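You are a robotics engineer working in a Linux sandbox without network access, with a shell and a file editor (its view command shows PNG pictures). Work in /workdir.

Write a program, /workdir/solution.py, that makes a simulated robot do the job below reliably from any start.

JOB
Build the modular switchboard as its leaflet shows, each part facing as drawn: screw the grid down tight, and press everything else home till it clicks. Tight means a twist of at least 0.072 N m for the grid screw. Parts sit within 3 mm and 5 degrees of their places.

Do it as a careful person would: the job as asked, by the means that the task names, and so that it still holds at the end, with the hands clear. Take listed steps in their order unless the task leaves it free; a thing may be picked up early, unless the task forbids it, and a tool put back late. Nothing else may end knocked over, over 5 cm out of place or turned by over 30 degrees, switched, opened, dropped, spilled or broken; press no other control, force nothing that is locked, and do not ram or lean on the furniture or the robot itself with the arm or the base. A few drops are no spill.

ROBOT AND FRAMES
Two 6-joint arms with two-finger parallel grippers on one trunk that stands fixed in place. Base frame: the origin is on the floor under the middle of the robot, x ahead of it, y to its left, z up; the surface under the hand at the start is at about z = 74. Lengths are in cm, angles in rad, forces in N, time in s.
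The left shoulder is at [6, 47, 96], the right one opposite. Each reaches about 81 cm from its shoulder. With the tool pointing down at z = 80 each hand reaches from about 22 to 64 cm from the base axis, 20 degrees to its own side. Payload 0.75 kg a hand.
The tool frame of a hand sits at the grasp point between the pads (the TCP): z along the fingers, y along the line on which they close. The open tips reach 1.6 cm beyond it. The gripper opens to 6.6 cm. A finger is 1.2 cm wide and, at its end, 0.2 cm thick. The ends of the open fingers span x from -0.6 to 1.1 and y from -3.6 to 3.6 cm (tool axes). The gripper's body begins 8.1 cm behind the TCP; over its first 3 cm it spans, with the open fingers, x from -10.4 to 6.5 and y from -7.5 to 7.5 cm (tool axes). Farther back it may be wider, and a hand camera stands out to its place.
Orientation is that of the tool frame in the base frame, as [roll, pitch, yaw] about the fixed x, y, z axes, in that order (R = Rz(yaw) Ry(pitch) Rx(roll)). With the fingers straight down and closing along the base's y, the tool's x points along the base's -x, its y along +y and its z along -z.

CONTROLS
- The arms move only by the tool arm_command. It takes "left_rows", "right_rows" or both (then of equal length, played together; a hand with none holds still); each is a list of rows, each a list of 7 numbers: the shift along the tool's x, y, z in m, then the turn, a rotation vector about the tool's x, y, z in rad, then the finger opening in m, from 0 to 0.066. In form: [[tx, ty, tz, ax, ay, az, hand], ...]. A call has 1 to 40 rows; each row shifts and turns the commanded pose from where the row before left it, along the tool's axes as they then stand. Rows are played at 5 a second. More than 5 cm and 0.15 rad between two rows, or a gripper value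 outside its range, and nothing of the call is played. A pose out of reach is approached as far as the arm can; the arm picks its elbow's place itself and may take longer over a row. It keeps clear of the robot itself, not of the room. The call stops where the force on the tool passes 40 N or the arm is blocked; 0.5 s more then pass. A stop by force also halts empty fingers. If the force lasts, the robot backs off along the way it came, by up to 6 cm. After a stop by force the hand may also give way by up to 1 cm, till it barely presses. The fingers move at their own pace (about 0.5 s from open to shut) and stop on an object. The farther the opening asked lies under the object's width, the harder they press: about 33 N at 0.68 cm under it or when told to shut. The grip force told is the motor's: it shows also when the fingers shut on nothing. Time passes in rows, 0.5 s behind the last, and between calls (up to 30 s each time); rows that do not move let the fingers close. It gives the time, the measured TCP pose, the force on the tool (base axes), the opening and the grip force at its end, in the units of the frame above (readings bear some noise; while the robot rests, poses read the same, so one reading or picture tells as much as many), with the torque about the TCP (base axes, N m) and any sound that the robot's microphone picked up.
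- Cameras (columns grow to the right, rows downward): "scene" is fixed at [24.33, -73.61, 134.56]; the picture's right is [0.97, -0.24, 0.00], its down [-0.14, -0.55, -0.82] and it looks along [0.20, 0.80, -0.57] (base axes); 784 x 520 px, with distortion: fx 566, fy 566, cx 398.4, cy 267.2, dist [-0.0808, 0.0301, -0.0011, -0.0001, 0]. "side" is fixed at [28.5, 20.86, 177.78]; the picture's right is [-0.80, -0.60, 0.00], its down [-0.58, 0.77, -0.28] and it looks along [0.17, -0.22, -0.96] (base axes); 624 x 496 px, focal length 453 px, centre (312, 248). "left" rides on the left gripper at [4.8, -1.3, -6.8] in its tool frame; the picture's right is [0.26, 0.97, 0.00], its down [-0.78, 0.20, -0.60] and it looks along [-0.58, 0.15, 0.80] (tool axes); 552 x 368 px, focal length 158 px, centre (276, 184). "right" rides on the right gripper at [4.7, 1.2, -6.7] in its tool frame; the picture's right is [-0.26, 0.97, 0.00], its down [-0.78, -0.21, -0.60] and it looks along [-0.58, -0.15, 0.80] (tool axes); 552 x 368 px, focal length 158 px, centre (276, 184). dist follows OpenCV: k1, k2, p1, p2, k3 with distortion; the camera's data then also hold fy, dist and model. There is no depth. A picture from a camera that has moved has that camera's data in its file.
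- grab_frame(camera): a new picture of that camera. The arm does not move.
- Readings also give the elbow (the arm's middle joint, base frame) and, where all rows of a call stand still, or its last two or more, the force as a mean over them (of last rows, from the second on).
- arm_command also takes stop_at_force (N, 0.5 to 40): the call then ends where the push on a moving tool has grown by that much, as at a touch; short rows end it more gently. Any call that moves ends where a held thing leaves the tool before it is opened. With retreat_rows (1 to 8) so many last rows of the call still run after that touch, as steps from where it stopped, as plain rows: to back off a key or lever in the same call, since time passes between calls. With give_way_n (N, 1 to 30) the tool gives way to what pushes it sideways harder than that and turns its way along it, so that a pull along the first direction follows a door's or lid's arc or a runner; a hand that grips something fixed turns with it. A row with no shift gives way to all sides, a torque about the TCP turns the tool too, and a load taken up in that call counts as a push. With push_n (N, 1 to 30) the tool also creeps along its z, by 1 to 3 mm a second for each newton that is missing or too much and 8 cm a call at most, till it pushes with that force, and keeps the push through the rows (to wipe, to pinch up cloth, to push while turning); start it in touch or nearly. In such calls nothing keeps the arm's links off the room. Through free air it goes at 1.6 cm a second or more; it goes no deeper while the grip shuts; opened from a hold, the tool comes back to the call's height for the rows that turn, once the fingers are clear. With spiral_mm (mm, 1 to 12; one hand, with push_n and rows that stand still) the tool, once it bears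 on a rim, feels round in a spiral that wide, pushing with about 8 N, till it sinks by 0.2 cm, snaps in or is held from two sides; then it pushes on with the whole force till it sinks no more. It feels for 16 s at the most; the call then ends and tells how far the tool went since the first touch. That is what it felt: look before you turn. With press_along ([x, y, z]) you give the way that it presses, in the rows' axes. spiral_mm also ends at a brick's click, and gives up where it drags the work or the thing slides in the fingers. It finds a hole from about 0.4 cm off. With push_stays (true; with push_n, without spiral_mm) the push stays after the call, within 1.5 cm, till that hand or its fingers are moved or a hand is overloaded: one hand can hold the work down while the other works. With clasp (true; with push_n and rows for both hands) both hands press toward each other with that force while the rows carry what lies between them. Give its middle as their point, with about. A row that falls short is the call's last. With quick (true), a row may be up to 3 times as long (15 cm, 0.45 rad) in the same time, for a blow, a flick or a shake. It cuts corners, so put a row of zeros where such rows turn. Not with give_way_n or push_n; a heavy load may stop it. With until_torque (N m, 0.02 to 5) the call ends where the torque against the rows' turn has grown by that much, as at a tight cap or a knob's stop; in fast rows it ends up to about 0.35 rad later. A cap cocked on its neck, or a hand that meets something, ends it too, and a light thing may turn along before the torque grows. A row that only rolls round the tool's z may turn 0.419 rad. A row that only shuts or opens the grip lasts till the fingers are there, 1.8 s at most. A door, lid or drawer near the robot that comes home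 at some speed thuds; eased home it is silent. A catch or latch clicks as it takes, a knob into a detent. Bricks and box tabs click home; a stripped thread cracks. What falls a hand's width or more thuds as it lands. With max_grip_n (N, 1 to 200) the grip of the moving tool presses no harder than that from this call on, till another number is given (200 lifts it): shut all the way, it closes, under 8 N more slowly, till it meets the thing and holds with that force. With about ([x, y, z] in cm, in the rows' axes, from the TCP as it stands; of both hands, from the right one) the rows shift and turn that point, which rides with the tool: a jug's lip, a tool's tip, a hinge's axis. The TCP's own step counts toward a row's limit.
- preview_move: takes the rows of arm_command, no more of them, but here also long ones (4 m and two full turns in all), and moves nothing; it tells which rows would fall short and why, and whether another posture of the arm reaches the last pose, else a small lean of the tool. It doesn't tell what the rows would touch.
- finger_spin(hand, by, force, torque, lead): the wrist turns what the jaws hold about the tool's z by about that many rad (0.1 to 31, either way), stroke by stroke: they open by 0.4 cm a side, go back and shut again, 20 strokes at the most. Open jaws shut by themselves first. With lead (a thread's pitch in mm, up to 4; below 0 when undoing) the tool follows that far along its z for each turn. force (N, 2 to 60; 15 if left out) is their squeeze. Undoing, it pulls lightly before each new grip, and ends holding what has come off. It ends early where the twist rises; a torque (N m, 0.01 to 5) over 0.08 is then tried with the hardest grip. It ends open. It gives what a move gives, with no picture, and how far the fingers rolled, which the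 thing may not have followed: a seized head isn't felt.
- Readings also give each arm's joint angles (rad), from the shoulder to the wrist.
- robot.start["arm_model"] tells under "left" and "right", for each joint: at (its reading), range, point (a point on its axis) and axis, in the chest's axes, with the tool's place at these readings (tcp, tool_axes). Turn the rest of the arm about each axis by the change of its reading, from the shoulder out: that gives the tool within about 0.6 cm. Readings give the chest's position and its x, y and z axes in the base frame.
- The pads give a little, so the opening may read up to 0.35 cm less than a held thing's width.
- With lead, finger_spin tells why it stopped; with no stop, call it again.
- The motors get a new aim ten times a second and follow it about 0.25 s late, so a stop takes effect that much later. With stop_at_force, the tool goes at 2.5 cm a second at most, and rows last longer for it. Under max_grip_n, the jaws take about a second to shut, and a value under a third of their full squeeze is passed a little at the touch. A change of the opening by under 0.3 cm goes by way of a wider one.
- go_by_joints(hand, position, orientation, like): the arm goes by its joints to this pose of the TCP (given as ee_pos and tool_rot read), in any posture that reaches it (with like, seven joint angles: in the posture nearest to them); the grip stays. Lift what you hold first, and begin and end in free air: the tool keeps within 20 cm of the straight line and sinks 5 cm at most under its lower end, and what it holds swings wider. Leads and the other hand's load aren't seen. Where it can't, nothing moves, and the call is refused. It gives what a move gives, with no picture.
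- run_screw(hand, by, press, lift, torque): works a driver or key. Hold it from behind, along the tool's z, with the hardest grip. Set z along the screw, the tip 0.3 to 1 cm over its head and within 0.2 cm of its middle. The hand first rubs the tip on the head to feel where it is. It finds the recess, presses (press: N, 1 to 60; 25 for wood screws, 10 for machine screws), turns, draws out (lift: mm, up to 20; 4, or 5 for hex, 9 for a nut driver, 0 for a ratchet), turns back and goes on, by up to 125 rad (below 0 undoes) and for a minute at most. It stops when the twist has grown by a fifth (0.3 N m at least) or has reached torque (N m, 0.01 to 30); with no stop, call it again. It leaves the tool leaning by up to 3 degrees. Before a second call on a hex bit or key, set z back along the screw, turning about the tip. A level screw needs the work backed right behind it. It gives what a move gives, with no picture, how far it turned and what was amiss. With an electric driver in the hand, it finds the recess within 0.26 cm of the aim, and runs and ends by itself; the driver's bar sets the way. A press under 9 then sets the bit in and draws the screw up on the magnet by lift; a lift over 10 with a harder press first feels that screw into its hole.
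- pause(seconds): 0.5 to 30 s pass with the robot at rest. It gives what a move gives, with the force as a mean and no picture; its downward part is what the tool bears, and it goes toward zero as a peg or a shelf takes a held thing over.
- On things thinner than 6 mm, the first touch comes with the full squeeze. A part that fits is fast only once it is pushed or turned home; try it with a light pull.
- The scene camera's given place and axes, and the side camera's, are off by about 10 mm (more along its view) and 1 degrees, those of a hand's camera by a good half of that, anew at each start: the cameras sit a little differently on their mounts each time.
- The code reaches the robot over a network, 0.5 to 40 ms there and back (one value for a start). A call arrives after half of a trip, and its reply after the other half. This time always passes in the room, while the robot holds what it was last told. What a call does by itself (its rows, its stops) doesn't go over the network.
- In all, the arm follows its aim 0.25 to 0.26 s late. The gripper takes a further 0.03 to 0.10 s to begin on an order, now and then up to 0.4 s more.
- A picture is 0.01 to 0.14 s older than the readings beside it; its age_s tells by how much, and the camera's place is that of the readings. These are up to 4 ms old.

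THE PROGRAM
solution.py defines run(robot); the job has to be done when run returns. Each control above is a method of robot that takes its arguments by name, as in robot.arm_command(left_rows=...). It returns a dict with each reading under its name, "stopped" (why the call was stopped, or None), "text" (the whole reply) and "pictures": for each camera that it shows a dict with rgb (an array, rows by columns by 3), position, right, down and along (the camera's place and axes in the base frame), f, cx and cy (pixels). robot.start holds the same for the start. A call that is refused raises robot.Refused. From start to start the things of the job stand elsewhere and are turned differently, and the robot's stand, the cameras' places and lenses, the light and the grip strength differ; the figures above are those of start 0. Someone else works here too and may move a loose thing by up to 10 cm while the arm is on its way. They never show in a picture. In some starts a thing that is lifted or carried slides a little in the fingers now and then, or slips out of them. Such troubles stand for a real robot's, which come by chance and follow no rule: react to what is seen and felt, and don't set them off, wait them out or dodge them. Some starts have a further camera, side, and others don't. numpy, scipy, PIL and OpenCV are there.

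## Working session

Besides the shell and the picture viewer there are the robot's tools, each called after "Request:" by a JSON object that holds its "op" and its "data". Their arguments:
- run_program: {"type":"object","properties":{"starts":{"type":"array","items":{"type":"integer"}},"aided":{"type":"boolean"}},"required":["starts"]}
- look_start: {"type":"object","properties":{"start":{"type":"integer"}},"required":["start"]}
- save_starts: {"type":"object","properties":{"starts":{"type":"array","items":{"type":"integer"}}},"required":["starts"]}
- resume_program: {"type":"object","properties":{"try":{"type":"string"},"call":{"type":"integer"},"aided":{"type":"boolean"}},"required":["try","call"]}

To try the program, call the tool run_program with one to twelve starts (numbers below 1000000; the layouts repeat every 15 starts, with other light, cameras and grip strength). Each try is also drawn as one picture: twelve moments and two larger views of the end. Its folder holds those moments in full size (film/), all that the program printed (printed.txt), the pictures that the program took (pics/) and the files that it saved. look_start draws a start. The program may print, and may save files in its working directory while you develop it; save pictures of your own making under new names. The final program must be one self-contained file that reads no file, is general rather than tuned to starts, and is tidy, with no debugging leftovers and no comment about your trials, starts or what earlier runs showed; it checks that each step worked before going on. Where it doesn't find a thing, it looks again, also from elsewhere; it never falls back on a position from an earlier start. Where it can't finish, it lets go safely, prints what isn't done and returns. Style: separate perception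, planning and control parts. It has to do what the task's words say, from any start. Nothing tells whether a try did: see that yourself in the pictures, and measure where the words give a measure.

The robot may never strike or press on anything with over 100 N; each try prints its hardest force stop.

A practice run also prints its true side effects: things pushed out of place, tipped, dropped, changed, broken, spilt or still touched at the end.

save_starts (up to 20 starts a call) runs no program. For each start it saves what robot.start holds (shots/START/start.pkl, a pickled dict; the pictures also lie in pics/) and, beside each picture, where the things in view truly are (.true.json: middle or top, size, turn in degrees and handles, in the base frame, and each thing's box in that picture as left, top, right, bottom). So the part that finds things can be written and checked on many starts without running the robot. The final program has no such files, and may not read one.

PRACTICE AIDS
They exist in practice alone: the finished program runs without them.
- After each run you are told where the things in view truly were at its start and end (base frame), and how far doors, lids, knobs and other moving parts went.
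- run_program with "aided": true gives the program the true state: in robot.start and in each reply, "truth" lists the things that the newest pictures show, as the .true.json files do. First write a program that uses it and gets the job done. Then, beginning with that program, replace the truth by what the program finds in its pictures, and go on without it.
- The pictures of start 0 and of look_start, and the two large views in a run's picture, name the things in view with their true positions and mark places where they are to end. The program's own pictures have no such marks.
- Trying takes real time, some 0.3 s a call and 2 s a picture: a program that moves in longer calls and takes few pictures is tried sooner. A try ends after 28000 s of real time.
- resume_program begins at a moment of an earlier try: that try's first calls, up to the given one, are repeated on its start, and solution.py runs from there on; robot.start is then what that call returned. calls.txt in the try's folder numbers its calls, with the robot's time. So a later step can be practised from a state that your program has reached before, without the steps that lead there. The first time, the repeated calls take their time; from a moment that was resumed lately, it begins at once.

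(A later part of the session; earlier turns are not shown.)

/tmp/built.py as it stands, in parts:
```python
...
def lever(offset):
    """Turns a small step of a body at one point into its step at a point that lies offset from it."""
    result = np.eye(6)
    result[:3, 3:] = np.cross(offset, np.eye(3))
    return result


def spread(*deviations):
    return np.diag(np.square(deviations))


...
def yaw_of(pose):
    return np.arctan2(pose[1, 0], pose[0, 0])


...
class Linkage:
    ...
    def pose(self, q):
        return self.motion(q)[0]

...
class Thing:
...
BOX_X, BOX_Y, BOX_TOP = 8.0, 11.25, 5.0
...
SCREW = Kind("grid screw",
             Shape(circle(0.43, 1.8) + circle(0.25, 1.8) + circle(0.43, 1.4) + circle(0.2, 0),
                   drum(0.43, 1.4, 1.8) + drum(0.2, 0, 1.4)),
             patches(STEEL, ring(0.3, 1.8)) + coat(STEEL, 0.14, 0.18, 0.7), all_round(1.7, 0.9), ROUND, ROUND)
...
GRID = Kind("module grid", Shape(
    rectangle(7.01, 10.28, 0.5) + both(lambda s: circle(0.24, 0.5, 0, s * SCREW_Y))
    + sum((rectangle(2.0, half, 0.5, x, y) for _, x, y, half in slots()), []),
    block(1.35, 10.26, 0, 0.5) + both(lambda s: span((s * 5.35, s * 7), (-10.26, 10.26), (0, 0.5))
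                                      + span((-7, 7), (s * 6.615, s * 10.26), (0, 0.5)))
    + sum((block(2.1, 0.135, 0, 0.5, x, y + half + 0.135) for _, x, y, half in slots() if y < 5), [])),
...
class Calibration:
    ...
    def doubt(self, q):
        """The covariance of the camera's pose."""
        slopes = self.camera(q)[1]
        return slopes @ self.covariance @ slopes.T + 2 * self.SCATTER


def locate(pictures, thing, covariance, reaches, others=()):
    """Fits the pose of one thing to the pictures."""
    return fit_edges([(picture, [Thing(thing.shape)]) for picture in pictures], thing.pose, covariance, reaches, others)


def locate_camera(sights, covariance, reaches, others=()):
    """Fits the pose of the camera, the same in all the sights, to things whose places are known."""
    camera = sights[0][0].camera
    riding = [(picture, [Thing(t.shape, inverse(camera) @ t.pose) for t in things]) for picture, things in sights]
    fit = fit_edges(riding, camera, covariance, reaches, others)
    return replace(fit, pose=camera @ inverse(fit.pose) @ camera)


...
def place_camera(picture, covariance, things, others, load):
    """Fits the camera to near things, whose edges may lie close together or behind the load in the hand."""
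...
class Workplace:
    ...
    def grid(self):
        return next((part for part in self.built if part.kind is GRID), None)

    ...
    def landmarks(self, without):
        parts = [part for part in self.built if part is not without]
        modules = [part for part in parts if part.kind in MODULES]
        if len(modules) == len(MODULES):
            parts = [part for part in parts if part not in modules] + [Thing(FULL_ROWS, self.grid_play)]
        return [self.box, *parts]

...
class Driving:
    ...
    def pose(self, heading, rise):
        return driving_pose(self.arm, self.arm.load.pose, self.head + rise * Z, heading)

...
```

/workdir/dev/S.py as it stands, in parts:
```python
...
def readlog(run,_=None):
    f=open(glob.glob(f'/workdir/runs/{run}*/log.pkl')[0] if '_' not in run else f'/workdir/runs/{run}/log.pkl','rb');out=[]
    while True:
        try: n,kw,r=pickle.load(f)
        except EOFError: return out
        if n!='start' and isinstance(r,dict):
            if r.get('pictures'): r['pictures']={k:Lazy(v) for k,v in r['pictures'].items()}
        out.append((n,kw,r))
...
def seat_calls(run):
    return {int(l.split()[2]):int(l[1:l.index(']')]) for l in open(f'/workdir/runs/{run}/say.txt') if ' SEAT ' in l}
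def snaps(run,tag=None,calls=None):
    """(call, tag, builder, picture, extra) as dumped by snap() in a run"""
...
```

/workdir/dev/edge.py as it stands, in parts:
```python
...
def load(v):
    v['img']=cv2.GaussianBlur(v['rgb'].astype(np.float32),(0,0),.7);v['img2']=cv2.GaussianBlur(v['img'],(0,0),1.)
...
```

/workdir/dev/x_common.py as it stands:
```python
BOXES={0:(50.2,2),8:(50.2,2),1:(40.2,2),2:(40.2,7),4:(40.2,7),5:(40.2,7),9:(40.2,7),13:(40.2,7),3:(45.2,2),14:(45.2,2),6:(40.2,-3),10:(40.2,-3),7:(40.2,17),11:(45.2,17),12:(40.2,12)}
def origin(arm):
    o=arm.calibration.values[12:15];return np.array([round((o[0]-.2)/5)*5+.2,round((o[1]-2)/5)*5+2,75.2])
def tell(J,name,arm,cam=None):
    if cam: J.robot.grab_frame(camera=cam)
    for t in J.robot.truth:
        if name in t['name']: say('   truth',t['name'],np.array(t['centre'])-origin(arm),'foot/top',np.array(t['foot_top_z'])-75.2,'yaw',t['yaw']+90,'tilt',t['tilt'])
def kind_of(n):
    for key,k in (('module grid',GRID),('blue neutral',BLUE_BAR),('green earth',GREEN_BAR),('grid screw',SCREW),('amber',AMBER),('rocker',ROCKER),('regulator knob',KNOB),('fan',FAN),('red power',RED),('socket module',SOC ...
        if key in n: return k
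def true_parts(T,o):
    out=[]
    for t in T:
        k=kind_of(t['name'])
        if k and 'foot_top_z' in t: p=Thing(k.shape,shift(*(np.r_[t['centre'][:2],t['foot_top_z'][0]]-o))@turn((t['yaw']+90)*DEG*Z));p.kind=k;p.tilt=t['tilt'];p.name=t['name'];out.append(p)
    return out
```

```bash
cd /workdir && cat dev/l.sh; sh dev/l.sh 057_start54 1270 1420 200 | head -70
```

```text
# sh dev/l.sh RUN from to [width]
awk -F'[][]' -v a=$2 -v b=$3 '$2>=a && $2<=b' /workdir/runs/$1/say.txt | grep -v " look " | sed 's/ \[[^]]*\] y[-0-9.]* t[0-9.]* hold/ hold/' | cut -c1-${4:-170}
[1273] ! w 1.1 heard: snap
[1273] press 10 <-1 2 8|-0.0 -0.1 -0.1> [-4. 3.8 10.4]
[1276] offset [(97, 118), (91, 116), (68, 131)] <-6 5 9|-0.2 0.5 0.1>
[1276] SEAT 20 fit the regulator knob call 1275 t 1783.5
[1276] PLAN regulator knob [13.65 -13.71 -0.08] y10.0 t0.0 right 2.63 True tool [13.63 -13.73 2.05] y40.0 t18.0 [3.41 -4.52 8.23] y59.8 t18.0
[1281] confirm regulator knob 1.02 <-4 1 -1|0.0 0.1 -0.0> 0.0
[1284] confirm regulator knob 0.91 <-9 -2 -2|-0.1 0.1 -0.1> 0.0
[1286] at <1 -2 -9|-0.0 -0.1 -0.2> [4.4 3.6 -2.8]
[1289] held 61 66 <-6 0 -2|-0.0 -0.1 0.0> w 2.59
[1292] align 2.0 0.09 <1 4 -37|0.1 -0.1 0.0> box 226 254 hold 62 66 <-5 -2 7|0.1 -0.0 -0.0> -0.02
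[1293] align 1.42 0.07 <5 4 28|0.1 -0.3 0.0> box 217 254 hold 61 66 <-2 -1 2|0.2 -0.1 0.1> -0.0
[1295] align 1.42 0.05 <-5 -1 -2|-0.1 0.1 -0.0> box 213 252 hold 62 66 <0 0 0|-0.0 0.0 0.2> 0.0
[1296] lower 0.3 <11 14 60|0.6 -0.4 -0.1> [1.4 2.9 4.1]
[1297] ! w 2.59 heard: pop
[1297] lower 0.15 <13 11 55|0.4 -0.4 -0.1> [-5. -4.9 1. ]
[1298] ! w 2.59 heard: snap
[1298] push <20 19 -27|0.3 -0.5 -0.1> [0. -1.9 11.5]
[1310] press 7 <-1 -8 4|-0.2 0.0 0.1> [-1.4 2.7 9.6]
[1319] press 11.2 <10 -5 2|-0.4 -0.2 0.2> [-3.5 4.6 13. ]
[1328] press 11.2 <3 5 -2|-0.1 -0.3 -0.0> [-2.6 2.7 11.7]
[1337] ! w 1.09 heard: snap
[1337] press 16.0 <8 -15 8|-0.6 -0.3 -0.3> [-5.9 7.4 14.9]
[1339] ! w 1.06 heard: pop, pop, pop
[1346] press 11.2 <16 0 -5|0.3 -0.1 0.1> [-7. 7.4 12.8]
[1355] press 11.2 <1 1 -19|-0.3 -0.1 -0.2> [-3.4 4.4 11.7]
[1364] press 11.2 <3 -11 -17|-0.6 -0.3 -0.3> [-0.9 2. 11.8]
[1373] press 11.2 <-2 5 -3|-0.2 -0.2 0.2> [-1.5 3.6 11. ]
[1382] press 11.2 <3 -2 -2|-0.0 0.1 0.4> [-4. 3.5 9.6]
[1391] ! w 2.29 heard: snap
[1391] press 11.2 <-3 3 1|-0.3 -0.2 -0.2> [-2.1 2.4 11.2]
[1400] press 11.2 <3 1 -4|-0.0 -0.2 -0.3> [-4.2 4.1 12.6]
[1409] press 11.2 <3 -2 -16|-0.3 0.1 -0.3> [-1.6 1.6 11. ]
[1412] offset [(0, 0), (0, 0), (0, 0)] <0 0 0|0.0 0.0 0.0>
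[1412] lost regulator knob [3.42 -4.49 5.9 ] y29.8 t0.0
[1412] FAILURE the regulator knob does not sit in its place
```

```bash
cd /workdir && sh dev/l.sh 057_start57 1440 1760 170 | head -90
```

```text
[1440] lower 1.5 <-7 1 143|-0.1 -0.0 -0.2> [1.7 -1.7 2.5]
[1441] lower 0.1 <2 8 18|0.1 -0.0 0.0> [-1.8 3.7 1.3]
[1442] ! w 4.39 heard: snap
[1442] push <0 9 -2|0.2 0.1 0.2> [-5.5 6.5 10.2]
[1446] offset [(32, 34), (32, 34), (29, 40), (31, 55), (21, 59), (26, 66)] <-2 1 6|-0.3 0.1 0.3>
[1446] SEAT 19 fit the cover plate call 1445 t 2063.4
[1446] PLAN cover plate [11.61 27.04 2.29] y0.1 t0.2 left 4.63 True tool [11.61 27.37 4.22] y90.1 t0.2 [-0. 0.44 7.55] y89.9 t0.0
[1449] bearing 315 335 [-0.03 0.17 4.98] y0.2 t0.8
[1452] confirm cover plate 1.07 <4 -7 7|0.0 0.2 -0.0> 0.0
[1455] confirm cover plate 1.05 <-0 1 -2|-0.0 -0.1 -0.0> 0.0
[1457] at <-5 -1 -4|0.1 0.0 -0.0> [-4.7 1.1 1. ]
[1460] held 157 157 <0 -0 -1|0.1 0.0 0.1> w 1.95
[1463] align 1.9 0.16 <-4 -9 -5|-0.3 0.8 -0.4> box 101 120 hold 147 157 <-0 1 -0|0.1 0.0 0.0> -0.02
[1465] align 1.9 0.09 <6 6 -13|0.1 0.2 0.2> box 91 105 hold 145 156 <-0 0 0|0.0 -0.0 -0.0> -0.02
[1466] align 1.32 0.12 <9 6 49|0.1 0.2 0.2> box 94 109 hold 141 156 <-0 0 0|0.0 -0.0 -0.0> -0.02
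[1471] align 1.32 0.06 <1 -4 8|-0.1 -0.2 0.1> box 79 93 hold 148 156 <-0 -1 -0|-0.0 0.0 0.0> -0.02
[1476] align 1.32 0.06 <2 -4 5|0.1 -0.1 -0.1> box 78 90 hold 141 156 <0 1 -0|0.1 -0.0 -0.0> -0.02
[1478] lower 0.57 <-2 1 65|-0.2 -0.0 0.1> [-2.2 2.6 4.2]
[1481] offset [(146, 156), (153, 158), (102, 160)] <0 6 16|-0.1 0.4 0.0>
[1482] offset [(146, 155), (151, 158), (100, 160)] <0 7 16|-0.1 0.4 0.0>
[1489] ! w 1.04 heard: snap, pop, pop, pop, pop
[1489] press 10 <9 -0 -2|-0.4 -0.3 -0.1> [-1.5 1.1 10.7]
[1492] offset [(109, 112), (103, 131), (82, 130)] <5 6 -0|0.0 0.5 0.1>
[1499] press 17.0 <3 4 4|-0.5 -0.3 0.0> [-4.9 4.7 15.9]
[1502] offset [(110, 113), (116, 133), (82, 131)] <5 6 0|-0.0 0.5 0.1>
[1509] press 25.0 <9 -5 8|-0.5 -0.4 -0.1> [-7.6 7.1 25. ]
[1518] press 10 <5 -3 8|-0.0 0.0 -0.2> [-4. 2.9 8.5]
[1527] press 16.0 <12 -1 12|-0.3 -0.4 -0.2> [-5.6 6.5 17.1]
[1536] ! w 2.31 heard: snap
[1536] press 11.2 <9 3 -22|-0.0 -0.2 -0.1> [-2.3 2.3 10.4]
[1538] ! w 2.26 heard: pop
[1545] press 11.2 <7 -5 -2|-0.0 -0.1 0.1> [-2.1 0.4 12.3]
[1554] press 11.2 <5 -0 3|-0.2 -0.2 0.0> [-1. 0.9 11.9]
[1563] ! w 2.29 heard: snap
[1563] press 11.2 <9 -2 3|-0.3 -0.2 -0.0> [-0.6 1.1 11.2]
[1572] ! w 2.26 heard: snap
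[1572] press 11.2 <0 1 -19|-0.1 -0.1 -0.1> [-3.7 3.1 9.8]
[1574] ! w 2.26 heard: pop
[1581] press 11.2 <-5 4 -15|-0.2 -0.1 -0.2> [-1.9 2. 10.7]
[1590] press 11.2 <-1 -5 -4|-0.5 -0.1 -0.1> [-2.8 2.6 10. ]
[1599] press 11.2 <11 6 -14|-0.2 -0.4 -0.0> [-1.9 1.7 11.1]
[1608] ! w 2.29 heard: snap
[1608] press 11.2 <8 3 -7|-0.1 -0.1 0.1> [1.5 0. 14. ]
[1617] press 11.2 <0 3 -22|-0.1 -0.2 -0.0> [-1. 2.3 11.4]
[1620] offset [(84, 87), (79, 104), (59, 108)] <3 -7 -1|0.6 -0.5 -0.4>
[1620] SEAT 20 fit the regulator knob call 1619 t 2274.4
[1620] PLAN regulator knob [15.65 -36.6 -0.03] y-0.0 t0.1 right 4.19 True tool [15.52 -36.83 2.07] y60.0 t29.9 [3.2 -4.64 8.2 ] y59.9 t30.0
[1625] confirm regulator knob 0.77 <-13 -7 -1|-0.1 -0.0 -0.0> 0.0
[1628] confirm regulator knob 0.59 <-7 -3 -1|0.0 0.0 -0.0> 0.0
[1630] at <8 -1 1|-0.1 -0.3 0.2> [-0.2 -0.5 2.1]
[1633] held 54 67 <-8 -1 26|-0.0 0.2 0.0> w 2.57
[1636] align 2.0 0.44 <6 44 -9|0.9 -0.6 -0.0> box 216 257 hold 56 67 <-16 -3 22|0.1 -0.9 0.1> 0.21
[1641] align 2.0 0.03 <-0 -3 -5|0.2 -0.1 -0.0> box 226 273 hold 53 67 <-1 -2 0|0.2 -0.2 0.1> 0.21
[1642] align 1.42 0.17 <3 -17 35|-0.1 -0.3 -0.0> box 228 269 hold 57 67 <0 -0 -1|0.3 -0.1 0.3> 0.2
[1647] align 1.42 0.11 <11 2 5|0.1 0.3 0.0> box 213 269 hold 56 67 <-0 0 -1|0.1 -0.0 0.3> 0.2
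[1650] align 1.42 0.1 <-10 1 -6|0.2 -0.0 -0.0> box 218 269 hold 51 67 <0 1 0|0.1 0.1 0.4> 0.2
[1655] lower 0.3 <2 8 74|0.2 -0.2 0.0> [-0.8 -0.4 5.9]
[1657] align 1.42 0.17 <11 17 -3|0.1 -0.5 -0.0> box 226 270 hold 57 67 <0 -1 -1|0.4 -0.0 0.6> 0.2
[1661] align 1.42 0.08 <8 -2 -10|0.1 0.2 0.0> box 220 266 hold 57 67 <-0 0 -0|0.2 -0.0 0.4> 0.19
[1665] align 1.42 0.01 <1 1 -2|-0.0 0.0 -0.0> box 226 268 hold 57 67 <-0 0 0|0.3 -0.0 0.5> 0.2
[1666] lower 0.3 <11 12 72|0.4 -0.5 -0.1> [2.1 1.3 6.5]
[1667] ! w 2.57 the right tool went since the first touch: [0.14, 0.31, -0.98] heard: snap, pop stopped in row 3 (right hand): it sank and bears again, or is held from tw
[1667] spiral <27 40 -25|0.6 -0.4 0.1> [-3.2 -6.6 2.7]
[1669] lower 0.15 <1 0 21|-0.1 -0.2 0.1> [-5.1 -8.5 -0.4]
[1680] ! w 3.56 heard: snap
[1680] press 7 <1 -5 -6|-0.1 -0.0 0.3> [-2.6 1.6 6.7]
[1683] offset [(47, 52), (44, 63), (22, 63)] <-5 -3 -9|0.5 -0.1 -0.0>
[1687] END clock 2360.3 real 2350.19 cpu 196.97 MB 219
```

```bash
cd /workdir && cat dev/tr.py; cat dev/harness.py | head -120; grep -c pop runs/05[0-7]*/say.txt | grep -v ":0"
```

```text
from dev.S import *
run,name,a,b=sys.argv[1:5];LG=readlog(run);o=np.r_[BOXES[int(run.split('start')[1])%15],75.2];last=None
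for i in range(int(a),min(int(b),len(LG))):
    r=LG[i][2]
    if isinstance(r,dict) and r.get('truth'):
        s=' | '.join(f"{np.array(t['centre'])-o} z{np.array(t.get('foot_top_z',[75.2]))-75.2} y{t['yaw']+90:.0f} t{t.get('tilt')}" for t in r['truth'] if name in t['name'])
        if s and s!=last: print(i,' '.join(s.split()));last=s
import pickle as _pk, time as _time, traceback as _tb, json as _json, glob as _glob, os as _os
np.set_printoptions(precision=2,suppress=True,linewidth=220)
_LOG=[];_SAY=[None];OPT={}
def say(*a):
    if a and isinstance(a[0],str) and a[0]=='FAILURE':
        OPT['fails']=OPT.get('fails',99)-1
        if OPT['fails']<0: say('LAST FAILURE',a[1]);raise SystemError('too many failures')
    a=[round(float(x),2) if isinstance(x,(float,np.floating)) else x for x in a]
    s=' '.join(' '.join(map(str,a)).replace('[ ','[').split())
    if _SAY[0] is None: print(f'[{len(_LOG)}]',s)
    elif _SAY[0]:
        with open(_SAY[0],'a') as f: print(f'[{len(_LOG)}]',s,file=f)
def pp(T): return 'None' if T is None else f'{T[:3,3]} y{np.degrees(yaw_of(T)):.1f} t{np.degrees(tilt_of(T)):.1f}'
def dd(d): return '<'+' '.join(f'{v*100:.0f}' for v in d[:3])+'|'+' '.join(f'{v:.1f}' for v in np.degrees(d[3:]))+'>'
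def report(arm,tag,goal=None):
    r=arm.reply
    extra=[l.replace('; the commanded pose is now the measured one','')[:130] for l in r['text'].split('\n') if not l.startswith(('left_','right_','chest','clock','truth','stops so')) and 'joints allow' not in l]
    if _SAY[0] and 'torque grew' not in str(extra): say(tag,'w',arm.width,*extra)
class Recorder:
    def __init__(s,robot): s.robot=robot;s.start=robot.start;s.Refused=robot.Refused;s.f=open('log.pkl','wb');_pk.dump(('start',{},dict(robot.start)),s.f);s.truth=robot.start.get('truth');s.last=robot.start;s.moved=0
    def __getattr__(s,name):
        def call(**kw):
            try: r=getattr(s.robot,name)(**kw)
            except s.robot.Refused as e:
                _LOG.append(name);_pk.dump((name,kw,str(e)),s.f);say('REFUSED',name,str(e)[:150]);raise
            q=dict(r)
            if q.get('pictures'): q['pictures']={k:dict(v,rgb=cv2.imencode('.png',np.asarray(v['rgb'],np.uint8))[1]) for k,v in q['pictures'].items()}
            if r.get('truth'): s.truth=r['truth']
            _LOG.append(name);_pk.dump((name,kw,q),s.f);s.f.flush()
            if name!='grab_frame': s.last=r;s.moved=len(_LOG)
            if s.last['clock']>OPT.get('clock',1e9): raise SystemError('time is up')
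            return r
        return call
class _P(_pk.Pickler):
    def persistent_id(s,o):
        if isinstance(o,Recorder): return 'robot'
        if isinstance(o,(Kind,Shape)):
            for k,v in globals().items():
                if v is o: return k
                if isinstance(v,Kind) and v.shape is o: return k+'.shape'
        if isinstance(o,type) and globals().get(o.__name__) is o and o is not Rotation: return o.__name__
    def reducer_override(s,o):
        if type(o) in (Job,Builder,Arm,Linkage,Calibration,Thing,Part,Seat,Fit,Picture): return (object.__new__,(type(o),),o.__dict__)
        return NotImplemented
class _Q(_P):
    def persistent_id(s,o):
        if isinstance(o,(Fit,Picture)) or any(o is x for x in s.drop): return 'none'
        return _P.persistent_id(s,o)
def snap(tag,J,x=None):
    if not _SAY[0] and 'snapfile' not in OPT: return
    import io;b=io.BytesIO();q=_Q(b);q.drop=[a.calibration.views for a in J.arms]+[a.reply for a in J.arms];q.dump((J,x))
    with open(OPT.get('snapfile','snaps.pkl'),'ab') as f: _pk.dump((J.arms[0].robot.__dict__.get('i',len(_LOG)),tag,b.getvalue()),f)
Linkage.posture=1
def load_state(f,robot):
    u=_pk.Unpickler(open(f,'rb'));u.persistent_load=lambda k:robot if k=='robot' else eval(k);return u.load()
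def checkpoint(J):
    i=J.progress
    if 'n' not in OPT: OPT['n']=start_number(J.arms[0].robot) if isinstance(OPT.get('skip'),dict) else None
    sk=OPT.get('skip',())
    if i in (sk.get(OPT['n'],()) if isinstance(sk,dict) else sk): return False
    say('SEAT',i,J.steps()[i][0],'call',J.arms[0].robot.moved,'t',J.arms[0].robot.last['clock'])
    with open(f'state{i}.pkl','wb') as f: _P(f).dump(J)
    if i>=OPT.get('until',99): raise SystemError('until')
    return True
def screws_truth(J,new=False):
    R=J.arms[0].robot
    if not R.truth or (new and not OPT.get('watch')): return ''
    if new: J.arm.picture();snap('obs',J,J.arms[0].tool@J.arms[0].load.pose)
    return [(t['yaw'],t['centre'][2]) for t in R.truth if t['name']=='grid screw' and t['centre'][2]>78]
def start_number(robot):
    for f in _glob.glob('/workdir/shots/*/pics/*scene.json'):
        if length(np.subtract(_json.load(open(f))['position'],robot.start['pictures']['scene']['position']))<.02: return int(f.split('/')[3])
def restored(robot):
    if robot.start['clock']>1:
        J=load_state('/workdir/runs/'+OPT['state'],robot);J.__class__=Job
        if 'keep_out' not in J.__dict__:
            J.keep_out=[];J.driver_home=shift(15.25,5.8)@DRIVER_LYING;J.loose.append(Part(DRIVER,J.driver_home));n=sum(s.done for s in J.seats);J.progress=n+1+3*(n>5)
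        J.__dict__.setdefault('dice',np.random.default_rng(0));J.sounds=collections.Counter()
        for a in J.arms: a.read(robot.start);a.sounds=J.sounds
        for s,t in zip(J.seats,leaflet()): s.entry,s.release,s.force,s.pose=t.entry,t.release,t.force,t.pose
        J.progress=OPT.get('progress',J.progress)
        return J
_run=globals().get('run')
def run(robot):
    _SAY[0]='say.txt';t=_time.time();c=_time.process_time();R=Recorder(robot)
    try: globals().get('experiment',_run)(R)
    except SystemError as e: say(e)
    except Exception: say(_tb.format_exc());print(_tb.format_exc()[-400:])
    say('END clock',R.last['clock'],'real',_time.time()-t,'cpu',_time.process_time()-c,'MB',__import__('resource').getrusage(0).ru_maxrss//1000)
runs/051_start10/say.txt:2
runs/051_start2/say.txt:2
runs/051_start8/say.txt:1
runs/055_start10/say.txt:2
runs/056_start10/say.txt:3
runs/057_start50/say.txt:1
runs/057_start54/say.txt:2
runs/057_start57/say.txt:5
```

```bash
cd /workdir && cat dev/S.py
```

```text
import sys,pickle,json,glob,time,linecache
sys.path.insert(0,'/workdir')
from dev.build import build
from dev.mont import mont
_src=build();open('/tmp/built.py','w').write(_src)
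exec(compile(_src,'/tmp/built.py','exec'))
class Lazy(dict):
    def __getitem__(s,k):
        v=dict.__getitem__(s,k)
        return cv2.imdecode(v,1) if k=='rgb' and v.ndim<3 else v
def readlog(run,_=None):
    f=open(glob.glob(f'/workdir/runs/{run}*/log.pkl')[0] if '_' not in run else f'/workdir/runs/{run}/log.pkl','rb');out=[]
    while True:
        try: n,kw,r=pickle.load(f)
        except EOFError: return out
        if n!='start' and isinstance(r,dict):
            if r.get('pictures'): r['pictures']={k:Lazy(v) for k,v in r['pictures'].items()}
        out.append((n,kw,r))
def overlay(pic,things,others=(),sc=2,fingers=False):
    im=cv2.resize(np.clip(pic.rgb,0,255).astype(np.uint8),None,fx=sc,fy=sc,interpolation=cv2.INTER_CUBIC)
    if fingers: cv2.drawContours(im,cv2.findContours(cv2.resize(pic.fingers.astype(np.uint8),None,fx=sc,fy=sc),cv2.RETR_LIST,1)[0],-1,(255,0,255),1)
    for t in things:
        for u in pic.project(edge_points(pic,t,[o for o in (*things,*others) if o is not t],4)[0]): cv2.circle(im,tuple(np.round(((u+.5)*sc-.5)*16).astype(int)),14,(0,255,255),-1,cv2.LINE_AA,4)
    return im
def P4(p,R):
    T=np.eye(4);T[:3,:3]=R;T[:3,3]=p;return T
exec(open('/workdir/dev/x_common.py').read())
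class Stub:
    def __init__(s,st): s.start=st
def replay(run,n=None,cal=None):
    """pictures of a run with the calibration applied; each has .other (tool of the other arm), .truth, .call"""
    LG=readlog(run);cal=cal or (f'/workdir/runs/{run}/cal.pkl' if n is None else None)
    st=LG[0][2] if n is None else pickle.load(open(f'/workdir/shots/{n}/start.pkl','rb'));A={s:Arm(Stub(st),s,[]) for s in('left','right')};out=[]
    for a,c in zip(A.values(),pickle.load(open(cal or f'/workdir/dev/cal{n}.pkl','rb'))):
        c['linkage']=a.linkage;a.calibration.__dict__.update(c)
    for i,(name,kw,r) in enumerate(LG):
        if isinstance(r,str): continue
        if name!='grab_frame':
            for a in A.values(): a.read(r)
        elif kw['camera'] in A:
            a=A[kw['camera']];a.robot.grab_frame=lambda camera:r
            p=a.picture();p.side=a.side;p.call=i;p.raw=r['pictures'][a.side]['rgb'];p.truth=r.get('truth');p.origin=origin(a);p.other=A['left' if a.side=='right' else 'right'].tool;out.append(p)
    return out
def fitdims(make,dims,groups,reaches=(3,2,2),sig=.15):
    """groups: list of [pictures,pose,cov,others]"""
    from scipy.optimize import least_squares
    keys=list(dims);x0=np.array([dims[k] for k in keys],float);x=x0.copy()
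    for reach in reaches:
        O=[];sh=make(**dict(zip(keys,x)))
        for gi,g in enumerate(groups):
            for p in g[0]:
                t=Thing(sh,g[1]);pts,nr=edge_points(p,t,g[3],3)
                if not len(pts): continue
                px,st=nearest_edges(p,p.project(pts),nr,reach);eye=apply(inverse(g[1]),p.eye)
                E=sh.outline(eye);loc=apply(inverse(g[1]),pts);d=E[:,1]-E[:,0]
                fr=np.clip(((loc[:,None]-E[:,0])*d).sum(-1)/(d*d).sum(-1),0,1);idx=length(loc[:,None]-E[:,0]-fr[...,None]*d).argmin(1)
                m=st>6;O.append((gi,p,eye,idx[m],fr[np.arange(len(idx)),idx][m,None],px[m],nr[m]))
        def res(v):
            sh=make(**dict(zip(keys,v[:len(keys)])));st=v[len(keys):].reshape(-1,6);o=[(v[:len(keys)]-x0)/sig*.3]
            for gi,p,eye,idx,fr,px,nr in O:
                E=sh.outline(eye);o.append(((p.project(apply(nudged(groups[gi][1],st[gi]),E[idx,0]*(1-fr)+E[idx,1]*fr))-px)*nr).sum(1))
            return np.concatenate(o+[s/np.sqrt(np.diag(g[2])) for s,g in zip(st,groups)])
        s=least_squares(res,np.r_[x,np.zeros(6*len(groups))],loss='cauchy',f_scale=.4,max_nfev=8);x=s.x[:len(keys)]
        for g,st in zip(groups,s.x[len(keys):].reshape(-1,6)): g[1]=nudged(g[1],st)
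    print({k:round(float(v),2) for k,v in zip(keys,x)},np.median(abs(s.fun)).round(2))
    return make(**dict(zip(keys,x)))
def zoom(pic,things,centre,half=45,sc=4,others=(),gamma=1):
    u=pic.project(np.array(centre,float));M=np.array([[sc,0,(half-u[0])*sc],[0,sc,(half-u[1])*sc]])
    im=cv2.warpAffine(getattr(pic,'raw',None) if hasattr(pic,'raw') else np.clip(pic.rgb,0,255).astype(np.uint8),M,(int(2*half*sc),int(2*half*sc)),flags=cv2.INTER_CUBIC)
    if gamma!=1: im=(255*(im/255.)**gamma).astype(np.uint8)
    for t in things:
        for v in pic.project(edge_points(pic,t,[o for o in (*things,*others) if o is not t],3)[0]): cv2.circle(im,tuple(np.round((M@[*v,1])*16).astype(int)),14,(0,255,255),-1,cv2.LINE_AA,4)
    return im
def set5(ks=range(6)):
    out=[]
    for d in pickle.load(open('/workdir/dev/set5.pkl','rb')):
        if d['k'] in ks:
            raw=cv2.imdecode(d['png'],1);p=Picture(dict(rgb=raw,f=157.9,cx=276,cy=184),None,d['w'],d['mount'],d['camera']);p.raw=raw;p.k=d['k'];p.truth=d['truth'];p.origin=d['origin'];out.append(p)
    return out
def all_true(n):
    seen=[]
    for f in sorted(glob.glob(f'/workdir/shots/{n}/pics/*.true.json')):
        for t in json.load(open(f))['things']:
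            if not any(s['name']==t['name'] and length(np.subtract(s['centre'],t['centre']))<.5 for s in seen): seen.append(t)
    return seen
def views_of(P,kind,far=18):
    V=[]
    for p in P:
        if not p.truth: continue
        parts=true_parts(p.truth,p.origin)
        for t in parts:
            if t.kind is kind and t.tilt<3:
                e=apply(inverse(t.pose),p.eye)-[0,0,kind.shape.high[2]];c=apply(t.pose,kind.shape.surface())
                if length(e)<far and p.shows(c).all() and not p.blocked(c,[o for o in parts if o is not t]).mean()>.1: V.append((length(e),p,t,e,[o for o in parts if o is not t]))
    return sorted(V,key=lambda v:v[0])
def survey(n):
    D,seen,o=pickle.load(open(f'/workdir/dev/set{n}.pkl','rb'));out=[]
    for d in D:
        raw=cv2.imdecode(d['png'],1);p=Picture(dict(rgb=raw,f=d['f'],cx=276,cy=184),d['joints'],d['w'],d['mount'],d['camera']);p.raw=raw;p.truth=seen;p.origin=o;p.side=d['side'];p.call=d['call'];p.n=n
        if p.eye[2]<37: out.append(p)
    return out,true_parts(seen,o)
SETS=(15,17,18,21,22,26,27,40)
def closeup(pic,centre,half=3.2,n=200,things=(),others=(),up=Z,gamma=1):
    a=unit(np.array(centre,float)-pic.eye);r=unit(np.cross(a,up+[1e-3,0,0]));d=np.cross(a,r);D=length(centre-pic.eye)
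    g=lattice(*[np.linspace(-half,half,n)]*2);px=pic.project(centre+g[:,:1]*d+g[:,1:]*r).reshape(n,n,2).astype(np.float32)
    im=cv2.remap(pic.raw if hasattr(pic,'raw') else np.clip(pic.rgb,0,255).astype(np.uint8),px,None,cv2.INTER_CUBIC)
    if gamma!=1: im=(255*(im/255.)**gamma).astype(np.uint8)
    for t in things:
        q=edge_points(pic,t,[o for o in (*things,*others) if o is not t],2)[0]-pic.eye
        for v in (np.c_[q@r,q@d]/(q@a)[:,None]*D/half+1)*(n-1)/2: cv2.circle(im,tuple(np.round(v*16).astype(int)),10,(0,255,255),-1,cv2.LINE_AA,4)
    return im
def sheet(ims,cols,name='v/a.png'):
    ims=list(ims)+[0*ims[0]]*(-len(ims)%cols)
    cv2.imwrite('/workdir/'+name,np.vstack([np.hstack(ims[i:i+cols]) for i in range(0,len(ims),cols)])[...,::-1])
def label(im,s):
    im=np.ascontiguousarray(im);cv2.putText(im,str(s),(2,11),0,.38,(0,0,0),3,cv2.LINE_AA);cv2.putText(im,str(s),(2,11),0,.38,(255,255,0),1,cv2.LINE_AA);return im
def fitted(n):
    out=[]
    for name,pose in pickle.load(open('/workdir/dev/fitted.pkl','rb'))[n]:
        k=kind_of(name);t=Thing(k.shape,pose);t.kind=k;t.name=name;out.append(t)
    return out
def all_views(kind,far=20,sets=SETS,cache={}):
    V=[]
    for n in sets:
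        if n not in cache: cache[n]=survey(n)[0]
        parts=fitted(n)
        for t in parts:
            if t.kind is kind:
                o=[x for x in parts if x is not t]+[Thing(BOX)];c=apply(t.pose,kind.shape.surface());c=c[c[:,2]>c[:,2].max()-.2]
                for p in cache[n]:
                    e=apply(inverse(t.pose),p.eye)-[0,0,kind.shape.high[2]]
                    if length(e)<far and p.shows(c).all() and not p.blocked(c,o).mean()>.1: V.append((length(e),p,t,e,o))
    return sorted(V,key=lambda v:v[0])
def mosaic(P,z,xs=(-16,22),ys=(-43,42),c=.1):
    a,b=np.arange(xs[1],xs[0],-c),np.arange(ys[1],ys[0],-c);g=lattice(a,b,[z]).reshape(len(a),len(b),3);S=0;W=1e-30
    for p in P:
        w=p.shows(g)*((p.eye[2]-z)/length(g-p.eye))**30/length(g-p.eye)**4;S=S+w[...,None]*p.colours(p.project(g));W=W+w
    im=np.ascontiguousarray(np.clip(S/W[...,None],0,255).astype(np.uint8))
    for x in range(-15,25,5):
        for y in range(-40,45,5): cv2.drawMarker(im,(int((ys[1]-y)/c),int((xs[1]-x)/c)),(0,255,255),0,5)
    return im
def builder(n):
    LG=readlog(f'025_start{n}');J=Builder(Stub(LG[0][2]))
    for a,c in zip(J.arms,pickle.load(open(f'/workdir/runs/025_start{n}/cal.pkl','rb'))): c['linkage']=a.linkage;a.calibration.__dict__.update(c)
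    J.loose=[Part(t.kind,t.pose) for t in fitted(n)]+([Part(KNOB,shift(5.95,-14.3))] if n==15 else [])
    return J
import copy,io
class Done(Exception): pass
class Replayer(Recorder):
    class Refused(Exception): pass
    def __init__(s,LG,i): s.LG,s.i=LG,i;s.start=LG[0][2];s.truth=None;s.moved=0;s.last=LG[i][2]
    def __getattr__(s,name):
        def call(**kw):
            s.i+=1
            if s.i>=len(s.LG) or s.LG[s.i][0]!=name: raise Done(s.i)
            r=s.LG[s.i][2]
            if isinstance(r,str): raise s.Refused(r)
            if r.get('truth'): s.truth=r['truth']
            return r
        return call
def seat_calls(run):
    return {int(l.split()[2]):int(l[1:l.index(']')]) for l in open(f'/workdir/runs/{run}/say.txt') if ' SEAT ' in l}
def snaps(run,tag=None,calls=None):
    """(call, tag, builder, picture, extra) as dumped by snap() in a run"""
    LG=readlog(run);f=open(f'/workdir/runs/{run}/snaps.pkl','rb')
    while True:
        try: i,t,blob=pickle.load(f)
        except EOFError: return
        if (tag and t!=tag) or (calls is not None and i not in calls): continue
        R=Replayer(LG,i-1);u=pickle.Unpickler(io.BytesIO(blob));u.persistent_load=lambda k:R if k=='robot' else None if k=='none' else eval(k);J,x=u.load()
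        p=J.arm.picture();p.raw=LG[i][2]['pictures'][J.arm.side]['rgb'];p.truth=R.truth;p.origin=origin(J.arm);R.i-=1
        yield i,t,J,p,x
def helds(kind=None):
    for d in pickle.load(open('/workdir/dev/held.pkl','rb')):
        if kind is None or d['kind']==kind.name:
            raw=cv2.imdecode(d['png'],1);p=Picture(dict(rgb=raw,f=d['f'],cx=276,cy=184),None,d['w'],d['mount'],d['camera']);p.raw=raw
            p.__dict__.update({k:d[k] for k in('run','call','holds','pose','purchase','side','true')});p.kind={'screwdriver':DRIVER,'socket':SOCKET}.get(d['kind']) or kind_of(d['kind']);yield p
def cal_pictures(LG,side):
    """arm (with mount learnt) and the list of (reply, grab reply) of its pictures from find_box on"""
    a=Arm(Stub(LG[0][2]),side,set());L=[];last=None
    for n,kw,r in LG[1:]:
        if isinstance(r,str): continue
        if n!='grab_frame': last=r
        elif kw['camera']==side:
            r=copy.deepcopy(r)
            for v in r['pictures'].values():
                if v['rgb'].ndim<3: v['rgb']=cv2.imdecode(v['rgb'],1)
            L.append((last,r))
    def pic(i):
        a.read(L[i][0]);a.robot.grab_frame=lambda camera:L[i][1];return a.picture()
    k=0
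    while True:
        fit=find_mount([pic(k+i) for i in range(3)]);k+=3
        if fit.share>.8: break
    a.calibration.learn_mount(fit.pose,fit.information)
    return a,lambda i:pic(i+k),len(L)-k
```

```bash
cd /workdir && grep -B2 -A2 pop runs/051_start{10,2,8}/say.txt runs/057_start50/say.txt | cut -c6-150; sh dev/l.sh 057_start57 205 232 120; cat > /tmp/a.py <<'E'
from dev.S import *
LG=readlog('057_start57')
for i in (1445,1449,1481,1492,1502,1620,1683):
    for j in range(i-1,i+3):
        r=LG[j][2]
        if isinstance(r,dict) and r.get('truth'):
            print(j,[(t['name'][:5],t['centre'],t['yaw'],t.get('tilt')) for t in r['truth'] if any(k in t['name'] for k in('grid','cover','fan','socket','amber','bell'))]);break
print(LG[1492][2]['truth'][3])
print(LG[1489][2]['text'][:1500])
E
python3 - < /tmp/a.py
```

```text
051_start10/say.txt-[732] lower 0.3 <2 -5 17|-0.1 0.3 -0.1> [1.5 1.7 1.4]
051_start10/say.txt-[733] lower 0.15 <1 -5 13|-0.1 0.2 -0.1> [8.5 8.2 -1.5]
051_start10/say.txt:[734] ! w 2.6 heard: snap, pop
051_start10/say.txt-[734] push <9 -2 -25|0.3 -0.4 -0.1> [-0.2 -1.8 10. ]
051_start10/say.txt-[735] ! w 3.72 heard: snap

051_start10/say.txt-[747] FAILURE no hand can press on the fan regulator
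051_start10/say.txt-[748] offset [(47, 51), (42, 61), (26, 53)] <4 5 -10|0.1 0.2 -0.0>
051_start10/say.txt:[755] ! w 1.39 heard: pop
051_start10/say.txt-[755] press 7 <-3 6 -7|0.2 -0.0 0.1> [-4.9 -4.3 5.2]
051_start10/say.txt-[758] offset [(50, 62), (45, 61), (40, 60)] <3 10 2|-0.5 0.3 -0.0>

051_start2/say.txt-[763] lower 0.3 <1 -3 40|-0.0 -0.1 -0.0> [0.8 0.8 2.2]
051_start2/say.txt-[764] lower 0.15 <2 -2 7|-0.2 0.0 -0.1> [-5.2 -8.1 1.1]
051_start2/say.txt:[765] ! w 2.59 heard: snap, pop
051_start2/say.txt-[765] push <12 24 -10|0.7 -0.3 -0.1> [0.2 0.6 13. ]
051_start2/say.txt-[766] ! w 3.67 heard: snap

051_start2/say.txt-[780] FAILURE no hand can press on the fan regulator
051_start2/say.txt-[781] offset [(33, 44), (27, 44), (23, 58)] <-3 -1 -11|0.3 -0.1 0.0>
051_start2/say.txt:[788] ! w 1.37 heard: pop
051_start2/say.txt-[788] press 7 <8 -11 -7|-0.3 -0.4 -0.1> [-0.1 0.4 9.8]
051_start2/say.txt-[791] offset [(49, 52), (44, 64), (39, 63)] <7 4 -5|0.1 0.4 -0.0>

051_start8/say.txt-[272] ! w 1.71 heard: snap
051_start8/say.txt-[272] push <5 7 -1|0.2 -0.2 0.4> [-9.6 -11.9 14.5]
051_start8/say.txt:[273] ! w 2.8 heard: pop
051_start8/say.txt-[276] offset [(97, 99), (97, 99), (46, 93)] <-0 1 7|0.2 0.4 0.2>
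051_start8/say.txt-[285] ! w 0.88 heard: snap

057_start50/say.txt-[881] ! w 4.39 heard: snap
057_start50/say.txt-[881] push <4 12 1|0.6 0.1 0.0> [-1.1 -3.4 7.9]
057_start50/say.txt:[882] ! w 5.5 heard: pop
057_start50/say.txt-[885] offset [(51, 60), (34, 64), (27, 66), (30, 59), (20, 62), (33, 76)] <3 6 -6|0.1 0.1 0.2>
057_start50/say.txt-[894] ! w 2.3 heard: snap
[206] align 1.22 0.04 <-3 -2 -16|-0.0 0.0 -0.1> box 260 275 hold 134 141 <0 -0 -0|0.1 -0.1 -0.0> -0.12
[207] lower 0.1 <28 45 88|0.9 -0.6 -0.3> [0.9 2. 3.9]
[209] align 1.22 0.5 <31 50 22|0.9 -0.5 -0.0> box 274 291 hold 137 141 <-0 -0 -1|0.1 0.1 0.0> -0.12
[211] align 1.22 0.01 <-0 1 3|-0.1 0.0 -0.0> box 268 280 hold 137 141 <0 -0 1|0.0 -0.1 0.0> -0.12
[212] lower 0.1 <-8 5 17|-0.1 0.2 0.0> [-1.2 -1.9 3. ]
[213] lower 0.05 <-5 4 19|0.1 -0.0 0.1> [4.6 8.1 -3.5]
[214] ! w 1.69 heard: snap
[214] push <6 20 3|0.5 -0.3 0.1> [-12.1 -21.9 12.2]
[215] ! w 2.78 heard: pop
[218] offset [(110, 114), (112, 116), (112, 116)] <-6 1 3|0.1 0.4 0.6>
[226] ! w 0.99 heard: snap
[227] press 10 <-5 -1 3|-0.0 0.0 0.1> [-3.5 3. 10. ]
[230] offset [(83, 87), (83, 87), (77, 88)] <-2 0 2|0.0 -0.4 0.2>
[230] SEAT 3 fit the module grid call 229 t 346.6
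[230] PLAN module grid [-4.01 27.04 2.28] y0.1 t0.4 left 0.0 True tool [-4.01 28.5 3.52] y90.1 t0.4 [0. 1.46 5.33] y90.0
1444 [('grey ', [40.1, 12.1, 79.5], -90.0, 0), ('grid ', [40.3, 3.0, 79.3], -139.0, 0), ('grid ', [40.2, 21.0, 79.3], 126.0, 0), ('amber', [43.5, 17.8, 79.4], 90.0, 0), ('fan r', [43.5, 7.6, 79.9], -90.0, 0), ('socke', [36.8, 14.4, 79.4], -90.0, 0), ('grey ', [36.8, 6.5, 79.4], -89.0, 0), ('white', [51.8, 39.0, 77.7], -90.0, 0)]
1448 [('grey ', [40.1, 12.1, 79.5], -90.0, 0), ('grid ', [40.3, 3.0, 79.3], -139.0, 0), ('grid ', [40.2, 21.0, 79.3], 126.0, 0), ('amber', [43.5, 17.8, 79.4], 90.0, 0), ('fan r', [43.5, 7.6, 79.9], -90.0, 0), ('socke', [36.8, 14.4, 79.4], -90.0, 0), ('grey ', [36.8, 6.5, 79.4], -89.0, 0), ('white', [51.8, 39.0, 77.7], -90.0, 0)]
1480 [('grey ', [40.1, 12.1, 79.5], -90.0, 0), ('grid ', [40.3, 3.0, 79.3], -139.0, 0), ('grid ', [40.2, 21.0, 79.3], 126.0, 0), ('amber', [43.5, 17.8, 79.4], 90.0, 0), ('fan r', [43.5, 7.6, 79.9], -90.0, 0), ('socke', [36.8, 14.4, 79.4], -90.0, 0), ('grey ', [36.8, 6.5, 79.4], -89.0, 0), ('white', [40.2, 12.1, 80.7], -90.0, 0)]
1491 [('grey ', [40.1, 12.1, 79.5], -90.0, 0), ('grid ', [40.3, 3.0, 79.3], -139.0, 0), ('grid ', [40.2, 21.0, 79.3], 126.0, 0), ('amber', [43.5, 17.8, 79.4], 90.0, 0), ('fan r', [43.5, 7.6, 79.9], -90.0, 0), ('socke', [36.8, 14.4, 79.3], -90.0, 0), ('grey ', [36.8, 6.5, 79.4], -89.0, 0), ('white', [40.2, 12.0, 80.6], -90.0, 0)]
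1501 [('grey ', [40.1, 12.1, 79.5], -90.0, 0), ('grid ', [40.3, 3.0, 79.3], -139.0, 0), ('grid ', [40.2, 21.0, 79.3], 126.0, 0), ('amber', [43.5, 17.8, 79.4], 90.0, 0), ('fan r', [43.5, 7.6, 79.9], -90.0, 0), ('socke', [36.8, 14.3, 79.3], -90.0, 0), ('grey ', [36.8, 6.5, 79.4], -89.0, 0), ('white', [40.2, 12.0, 80.6], -90.0, 0)]
1619 [('grey ', [40.2, 12.1, 79.5], -90.0, 0), ('grid ', [40.3, 3.0, 79.3], -139.0, 0), ('grid ', [40.2, 21.0, 79.3], 126.0, 0), ('amber', [43.6, 17.7, 79.3], 90.0, 0), ('fan r', [43.6, 7.6, 79.9], -90.0, 0), ('socke', [36.8, 14.3, 79.4], -90.0, 0), ('grey ', [36.9, 6.4, 79.4], -89.0, 0), ('white', [40.2, 12.0, 80.5], -90.0, 0)]
1682 [('grey ', [40.2, 12.1, 79.5], -90.0, 0), ('grid ', [40.3, 3.0, 79.3], -139.0, 0), ('grid ', [40.2, 21.0, 79.3], 126.0, 0), ('amber', [43.6, 17.7, 79.3], 90.0, 0), ('fan r', [43.6, 7.6, 79.9], -90.0, 0), ('socke', [36.8, 14.3, 79.4], -90.0, 0), ('grey ', [36.9, 6.4, 79.4], -89.0, 0), ('white', [40.2, 12.0, 80.5], -90.0, 0)]
{'name': 'grid screw', 'centre': [40.3, 3.0, 79.3], 'size': [0.9, 0.9, 1.8], 'yaw': -139.0, 'tilt': 0, 'foot_top_z': [78.4, 80.2]}
clock: 2111.8
left_ee_pos: [40.38, 13.13, 82.42]
left_tool_rot: [3.114, 0.012, -1.585]
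left_contact_force: [-1.5, 1.1, 10.7]
left_mean force: [-1.63, 1.9, 11.6]
left_ft_torque: [0.02, -0.09, -0.01]
left_width: 1.04
left_grip_force: 0.1
left_joint angles: [0.773, 0.63, 0.0, 1.44, 0.012, 1.1, 2.325]
left_elbow: [22.1, 31.32, 116.7]
right_ee_pos: [35.05, -46.91, 106.28]
right_tool_rot: [3.141, 0.003, 3.135]
right_contact_force: [-0.5, 0.0, 0.1]
right_mean force: [-0.39, 0.0, -0.09]
right_ft_torque: [0.02, -0.02, -0.03]
right_width: 5.49
right_grip_force: 0.1
right_joint angles: [0.003, -0.229, 0.0, 1.81, 0.0, 1.559, 0.01]
right_elbow: [5.01, -46.99, 126.59]
left joints allow a turn about the tool's z of: [5.236, -0.698]
chest position: [-0.02, 0.0, 95.99]
chest axes: [[1.0, 0.0, 0.0002], [0.0, 1.0, 0.0], [-0.0002, 0.0, 1.0]]
heard: snap, pop, pop, pop, pop
```

```bash
cd /workdir && cat > /tmp/a.py <<'E'
from dev.S import *
for n in (45,50,52,54,57,59):
    run=f'057_start{n}';sc=seat_calls(run);o=np.r_[BOXES[n%15]]
    out={}
    for i,t,J,p,x in snaps(run,'box'):
        k=max(s for s,c in sc.items() if c<=i+1)
        if J.grid is None or k>18 or J.arm.load and J.arm.load.kind is not SCREW: continue
        if k in(4,5,6,7) and len(out.get(k,[]))>20: continue
        about=lever(p.eye-BOX_TOP*Z);doubt=J.arm.calibration.doubt(p.joints)+about@spread(.15,.15,0,0,0,.01)@about.T
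        f=place_camera(p,doubt,J.landmarks(x),[],J.arm.load);p.camera=f.pose
        g=Thing(GRID.shape,J.grid.pose);others=[q for q in J.built if q is not J.grid]
        for it in range(3):
            f=locate_camera([(p,[J.box])],about@spread(.1,.1,.001,.0001,.0001,.01)@about.T,(3,2,2),[g]+others);p.camera=f.pose
            gf=locate([p],g,spread(.1,.1,*[1e-3]*3,.01),(3,2,2),[J.box]+others);g.pose=gf.pose
        tr=[np.array(t['centre'][:2])-o for t in p.truth if t['name'].startswith('grey') and t['size'][0]>10]
        out.setdefault(k,[]).append(np.r_[g.pose[:2,3],10*yaw_of(g.pose),tr[0] if tr else [np.nan]*2])
    print(n)
    for k,v in out.items():
        v=np.array(v)*100
        if k<8: print('  ',k,'first',v[0].round(),'last',v[-1].round(),'med',np.median(v,0).round(),'sd',v.std(0)[:3].round())
    print('   mods',' '.join(str(np.round(100*np.mean(v,0)).astype(int)).replace('  ',' ') for k,v in out.items() if k>8))
E
python3 - < /tmp/a.py
```

```text
45
   4 first [13. -9. -3. 20.  0.] last [ 3. 10. -1.  0.  0.] med [ 5. -6. -1. 10.  0.] sd [3. 4. 1.]
   5 first [ 6.  7. -3.  0. 10.] last [  2.   8.  -6. -10.  20.] med [ 3.  8. -4.  0. 10.] sd [1. 1. 2.]
   6 first [  8.  12.   1. -10.  20.] last [  8.  13.   1. -10.  20.] med [  6.  13.  -1. -10.  20.] sd [3. 4. 4.]
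   7 first [  2.   7.   0. -10.  20.] last [  3.   7.   1. -10.  20.] med [  5.   8.  -1. -10.  20.] sd [5. 2. 1.]
   mods [ 8 8 -1 10 10] [ 8 7 -1 10 10] [ 5 6 -2 10 0] [ 5 4 -3 10 0] [ 6 -2 -3 10 0] [ 4 5 -4 10 0] [ 6 10 -5 10 0] [ 5 6 -2 10 0] [ 5 7 -1 10 0] [ 5 2 2 10 0]
50
   4 first [10. -8. -1. 20.  0.] last [0. 5. 3. 0. 0.] med [ 7.  5.  2. 20.  0.] sd [7. 7. 2.]
   5 first [12.  9.  1.  0.  0.] last [ 4.  6. -1.  0. 20.] med [ 5.  6. -0.  0. 10.] sd [3. 3. 3.]
   6 first [ 3.  5. -0.  0. 20.] last [ 7. 16.  5.  0. 20.] med [ 5.  9.  2.  0. 20.] sd [3. 5. 3.]
   7 first [ 0.  6.  2.  0. 20.] last [ 2.  5.  4.  0. 20.] med [ 9. 10. -1.  0. 20.] sd [4. 2. 2.]
   mods [ 6 7 2 0 20] [ 5 8 2 0 20] [ 6 5 4 0 17] [ 5 6 3 0 20] [ 7 4 1 0 10] [ 5 4 6 0 10] [ 6 15 6 0 10] [ 6 9 2 0 18] [ 7 6 1 0 10] [ 6 9 2 0 10]
52
   4 first [2. 2. 3. 0. 0.] last [ 1. -1.  1.  0.  0.] med [1. 0. 2. 0. 0.] sd [2. 2. 1.]
   5 first [-0.  1. -5.  0.  0.] last [ 2.  0. -8.  0. 10.] med [ 2.  1. -8.  0. 10.] sd [1. 1. 3.]
   6 first [ 3.  1. -6.  0. 10.] last [ 3.  1. -5.  0. 10.] med [ 6.  2. -4.  0. 10.] sd [4. 1. 1.]
   7 first [  7.   2.  -7. -10.  10.] last [  4.   4.  -1. -10.  10.] med [  5.   2.  -3. -10.  10.] sd [2. 2. 3.]
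   mods [ 5 3 3 0 10] [ 5 -4 -5 0 10] [ 4 -5 -3 0 10] [ 5 0 -5 0 10] [ 1 2 -3 0 10] [ 3 0 -1 0 10] [ 5 -2 -5 0 10] [ 5 -2 -6 0 10] [ 5 0 -3 0 3]
54
   4 first [  7.  -6.   5.   0. -10.] last [ 4.  3. -3. 10. 10.] med [ 6. -2.  0.  0.  0.] sd [3. 5. 4.]
   5 first [ 9.  6. -5. 10. 10.] last [ 5.  7. -5.  0. 20.] med [ 6.  7. -5. 10. 10.] sd [3. 1. 3.]
   6 first [ 4.  6.  1.  0. 20.] last [ 4.  5.  3.  0. 20.] med [ 8.  6. -2.  0. 20.] sd [4. 3. 3.]
   7 first [ 7.  5. -2.  0. 20.] last [ 6.  5. -3.  0. 20.] med [ 9.  5. -2.  0. 20.] sd [2. 1. 1.]
   mods [ 6 5 0 0 20] [ 7 6 -1 0 20] [ 5 4 -2 0 20] [ 7 0 -2 10 10] [ 8 5 0 20 20] [ 9 3 -6 20 20] [ 8 4 -4 20 20] [ 9 7 -2 20 20] [10 6 -3 20 20] [11 -1 -1 20 10]
57
   4 first [ 5.  4.  1. 10. 10.] last [  0.   7.   5. -10.  10.] med [ 5.  5.  2. 10. 10.] sd [4. 2. 2.]
   5 first [  6.  10.   4. -10.  10.] last [ -7.  12.  -3. -20.  20.] med [ -4.  11.  -2. -10.  10.] sd [3. 1. 2.]
   6 first [-10.  13.  -5. -20.  20.] last [  3.  15.   1. -20.  20.] med [  0.  16.  -0. -20.  20.] sd [5. 6. 3.]
   7 first [ -4.  13.  -0. -20.  20.] last [ -7.  12.   8. -20.  20.] med [ -5.  12.   7. -20.  20.] sd [1. 3. 5.]
   mods [ -6 11  1 -20 20] [ -6 11  1 -10 20] [ -7  9  0 -10 20] [ -4  1  0 -10 10] [ -5  9 -1 -10 10] [ -6  5 -1 -10 10] [ -7 11 -3 -10 10] [ -6  9 -2 -10 10] [ -5  9 -2 -10 10] [ -5 11 -2 -10 10]
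59
   4 first [ 4.  6. -3. 10. 10.] last [-0.  7.  0.  0.  0.] med [ 1.  6. -1.  0.  0.] sd [3. 2. 2.]
   5 first [ 6.  4. -0.  0.  0.] last [  1.   5.  -6. -10.  20.] med [ 2.  5. -5.  0. 10.] sd [3. 1. 3.]
   6 first [ 2. -1.  4.  0. 10.] last [ 1. -2.  5.  0. 10.] med [ 4.  3.  2.  0. 10.] sd [3. 4. 3.]
   7 first [ 3.  6. -4.  0. 10.] last [ 3.  6. -4.  0. 10.] med [ 2.  6. -2.  0. 10.] sd [1. 0. 3.]
   mods [ 8 6 -3 0 10] [ 9 6 -3 0 10] [ 3 6 -4 0 10] [ 4 8 -1 0 10] [ 4 6 -3 0 10] [ 3 5 0 0 10] [ 4 11 -4 10 10] [ 6 7 -5 10 10] [ 6 7 -3 10 10] [ 4 8 0 10 10]
```

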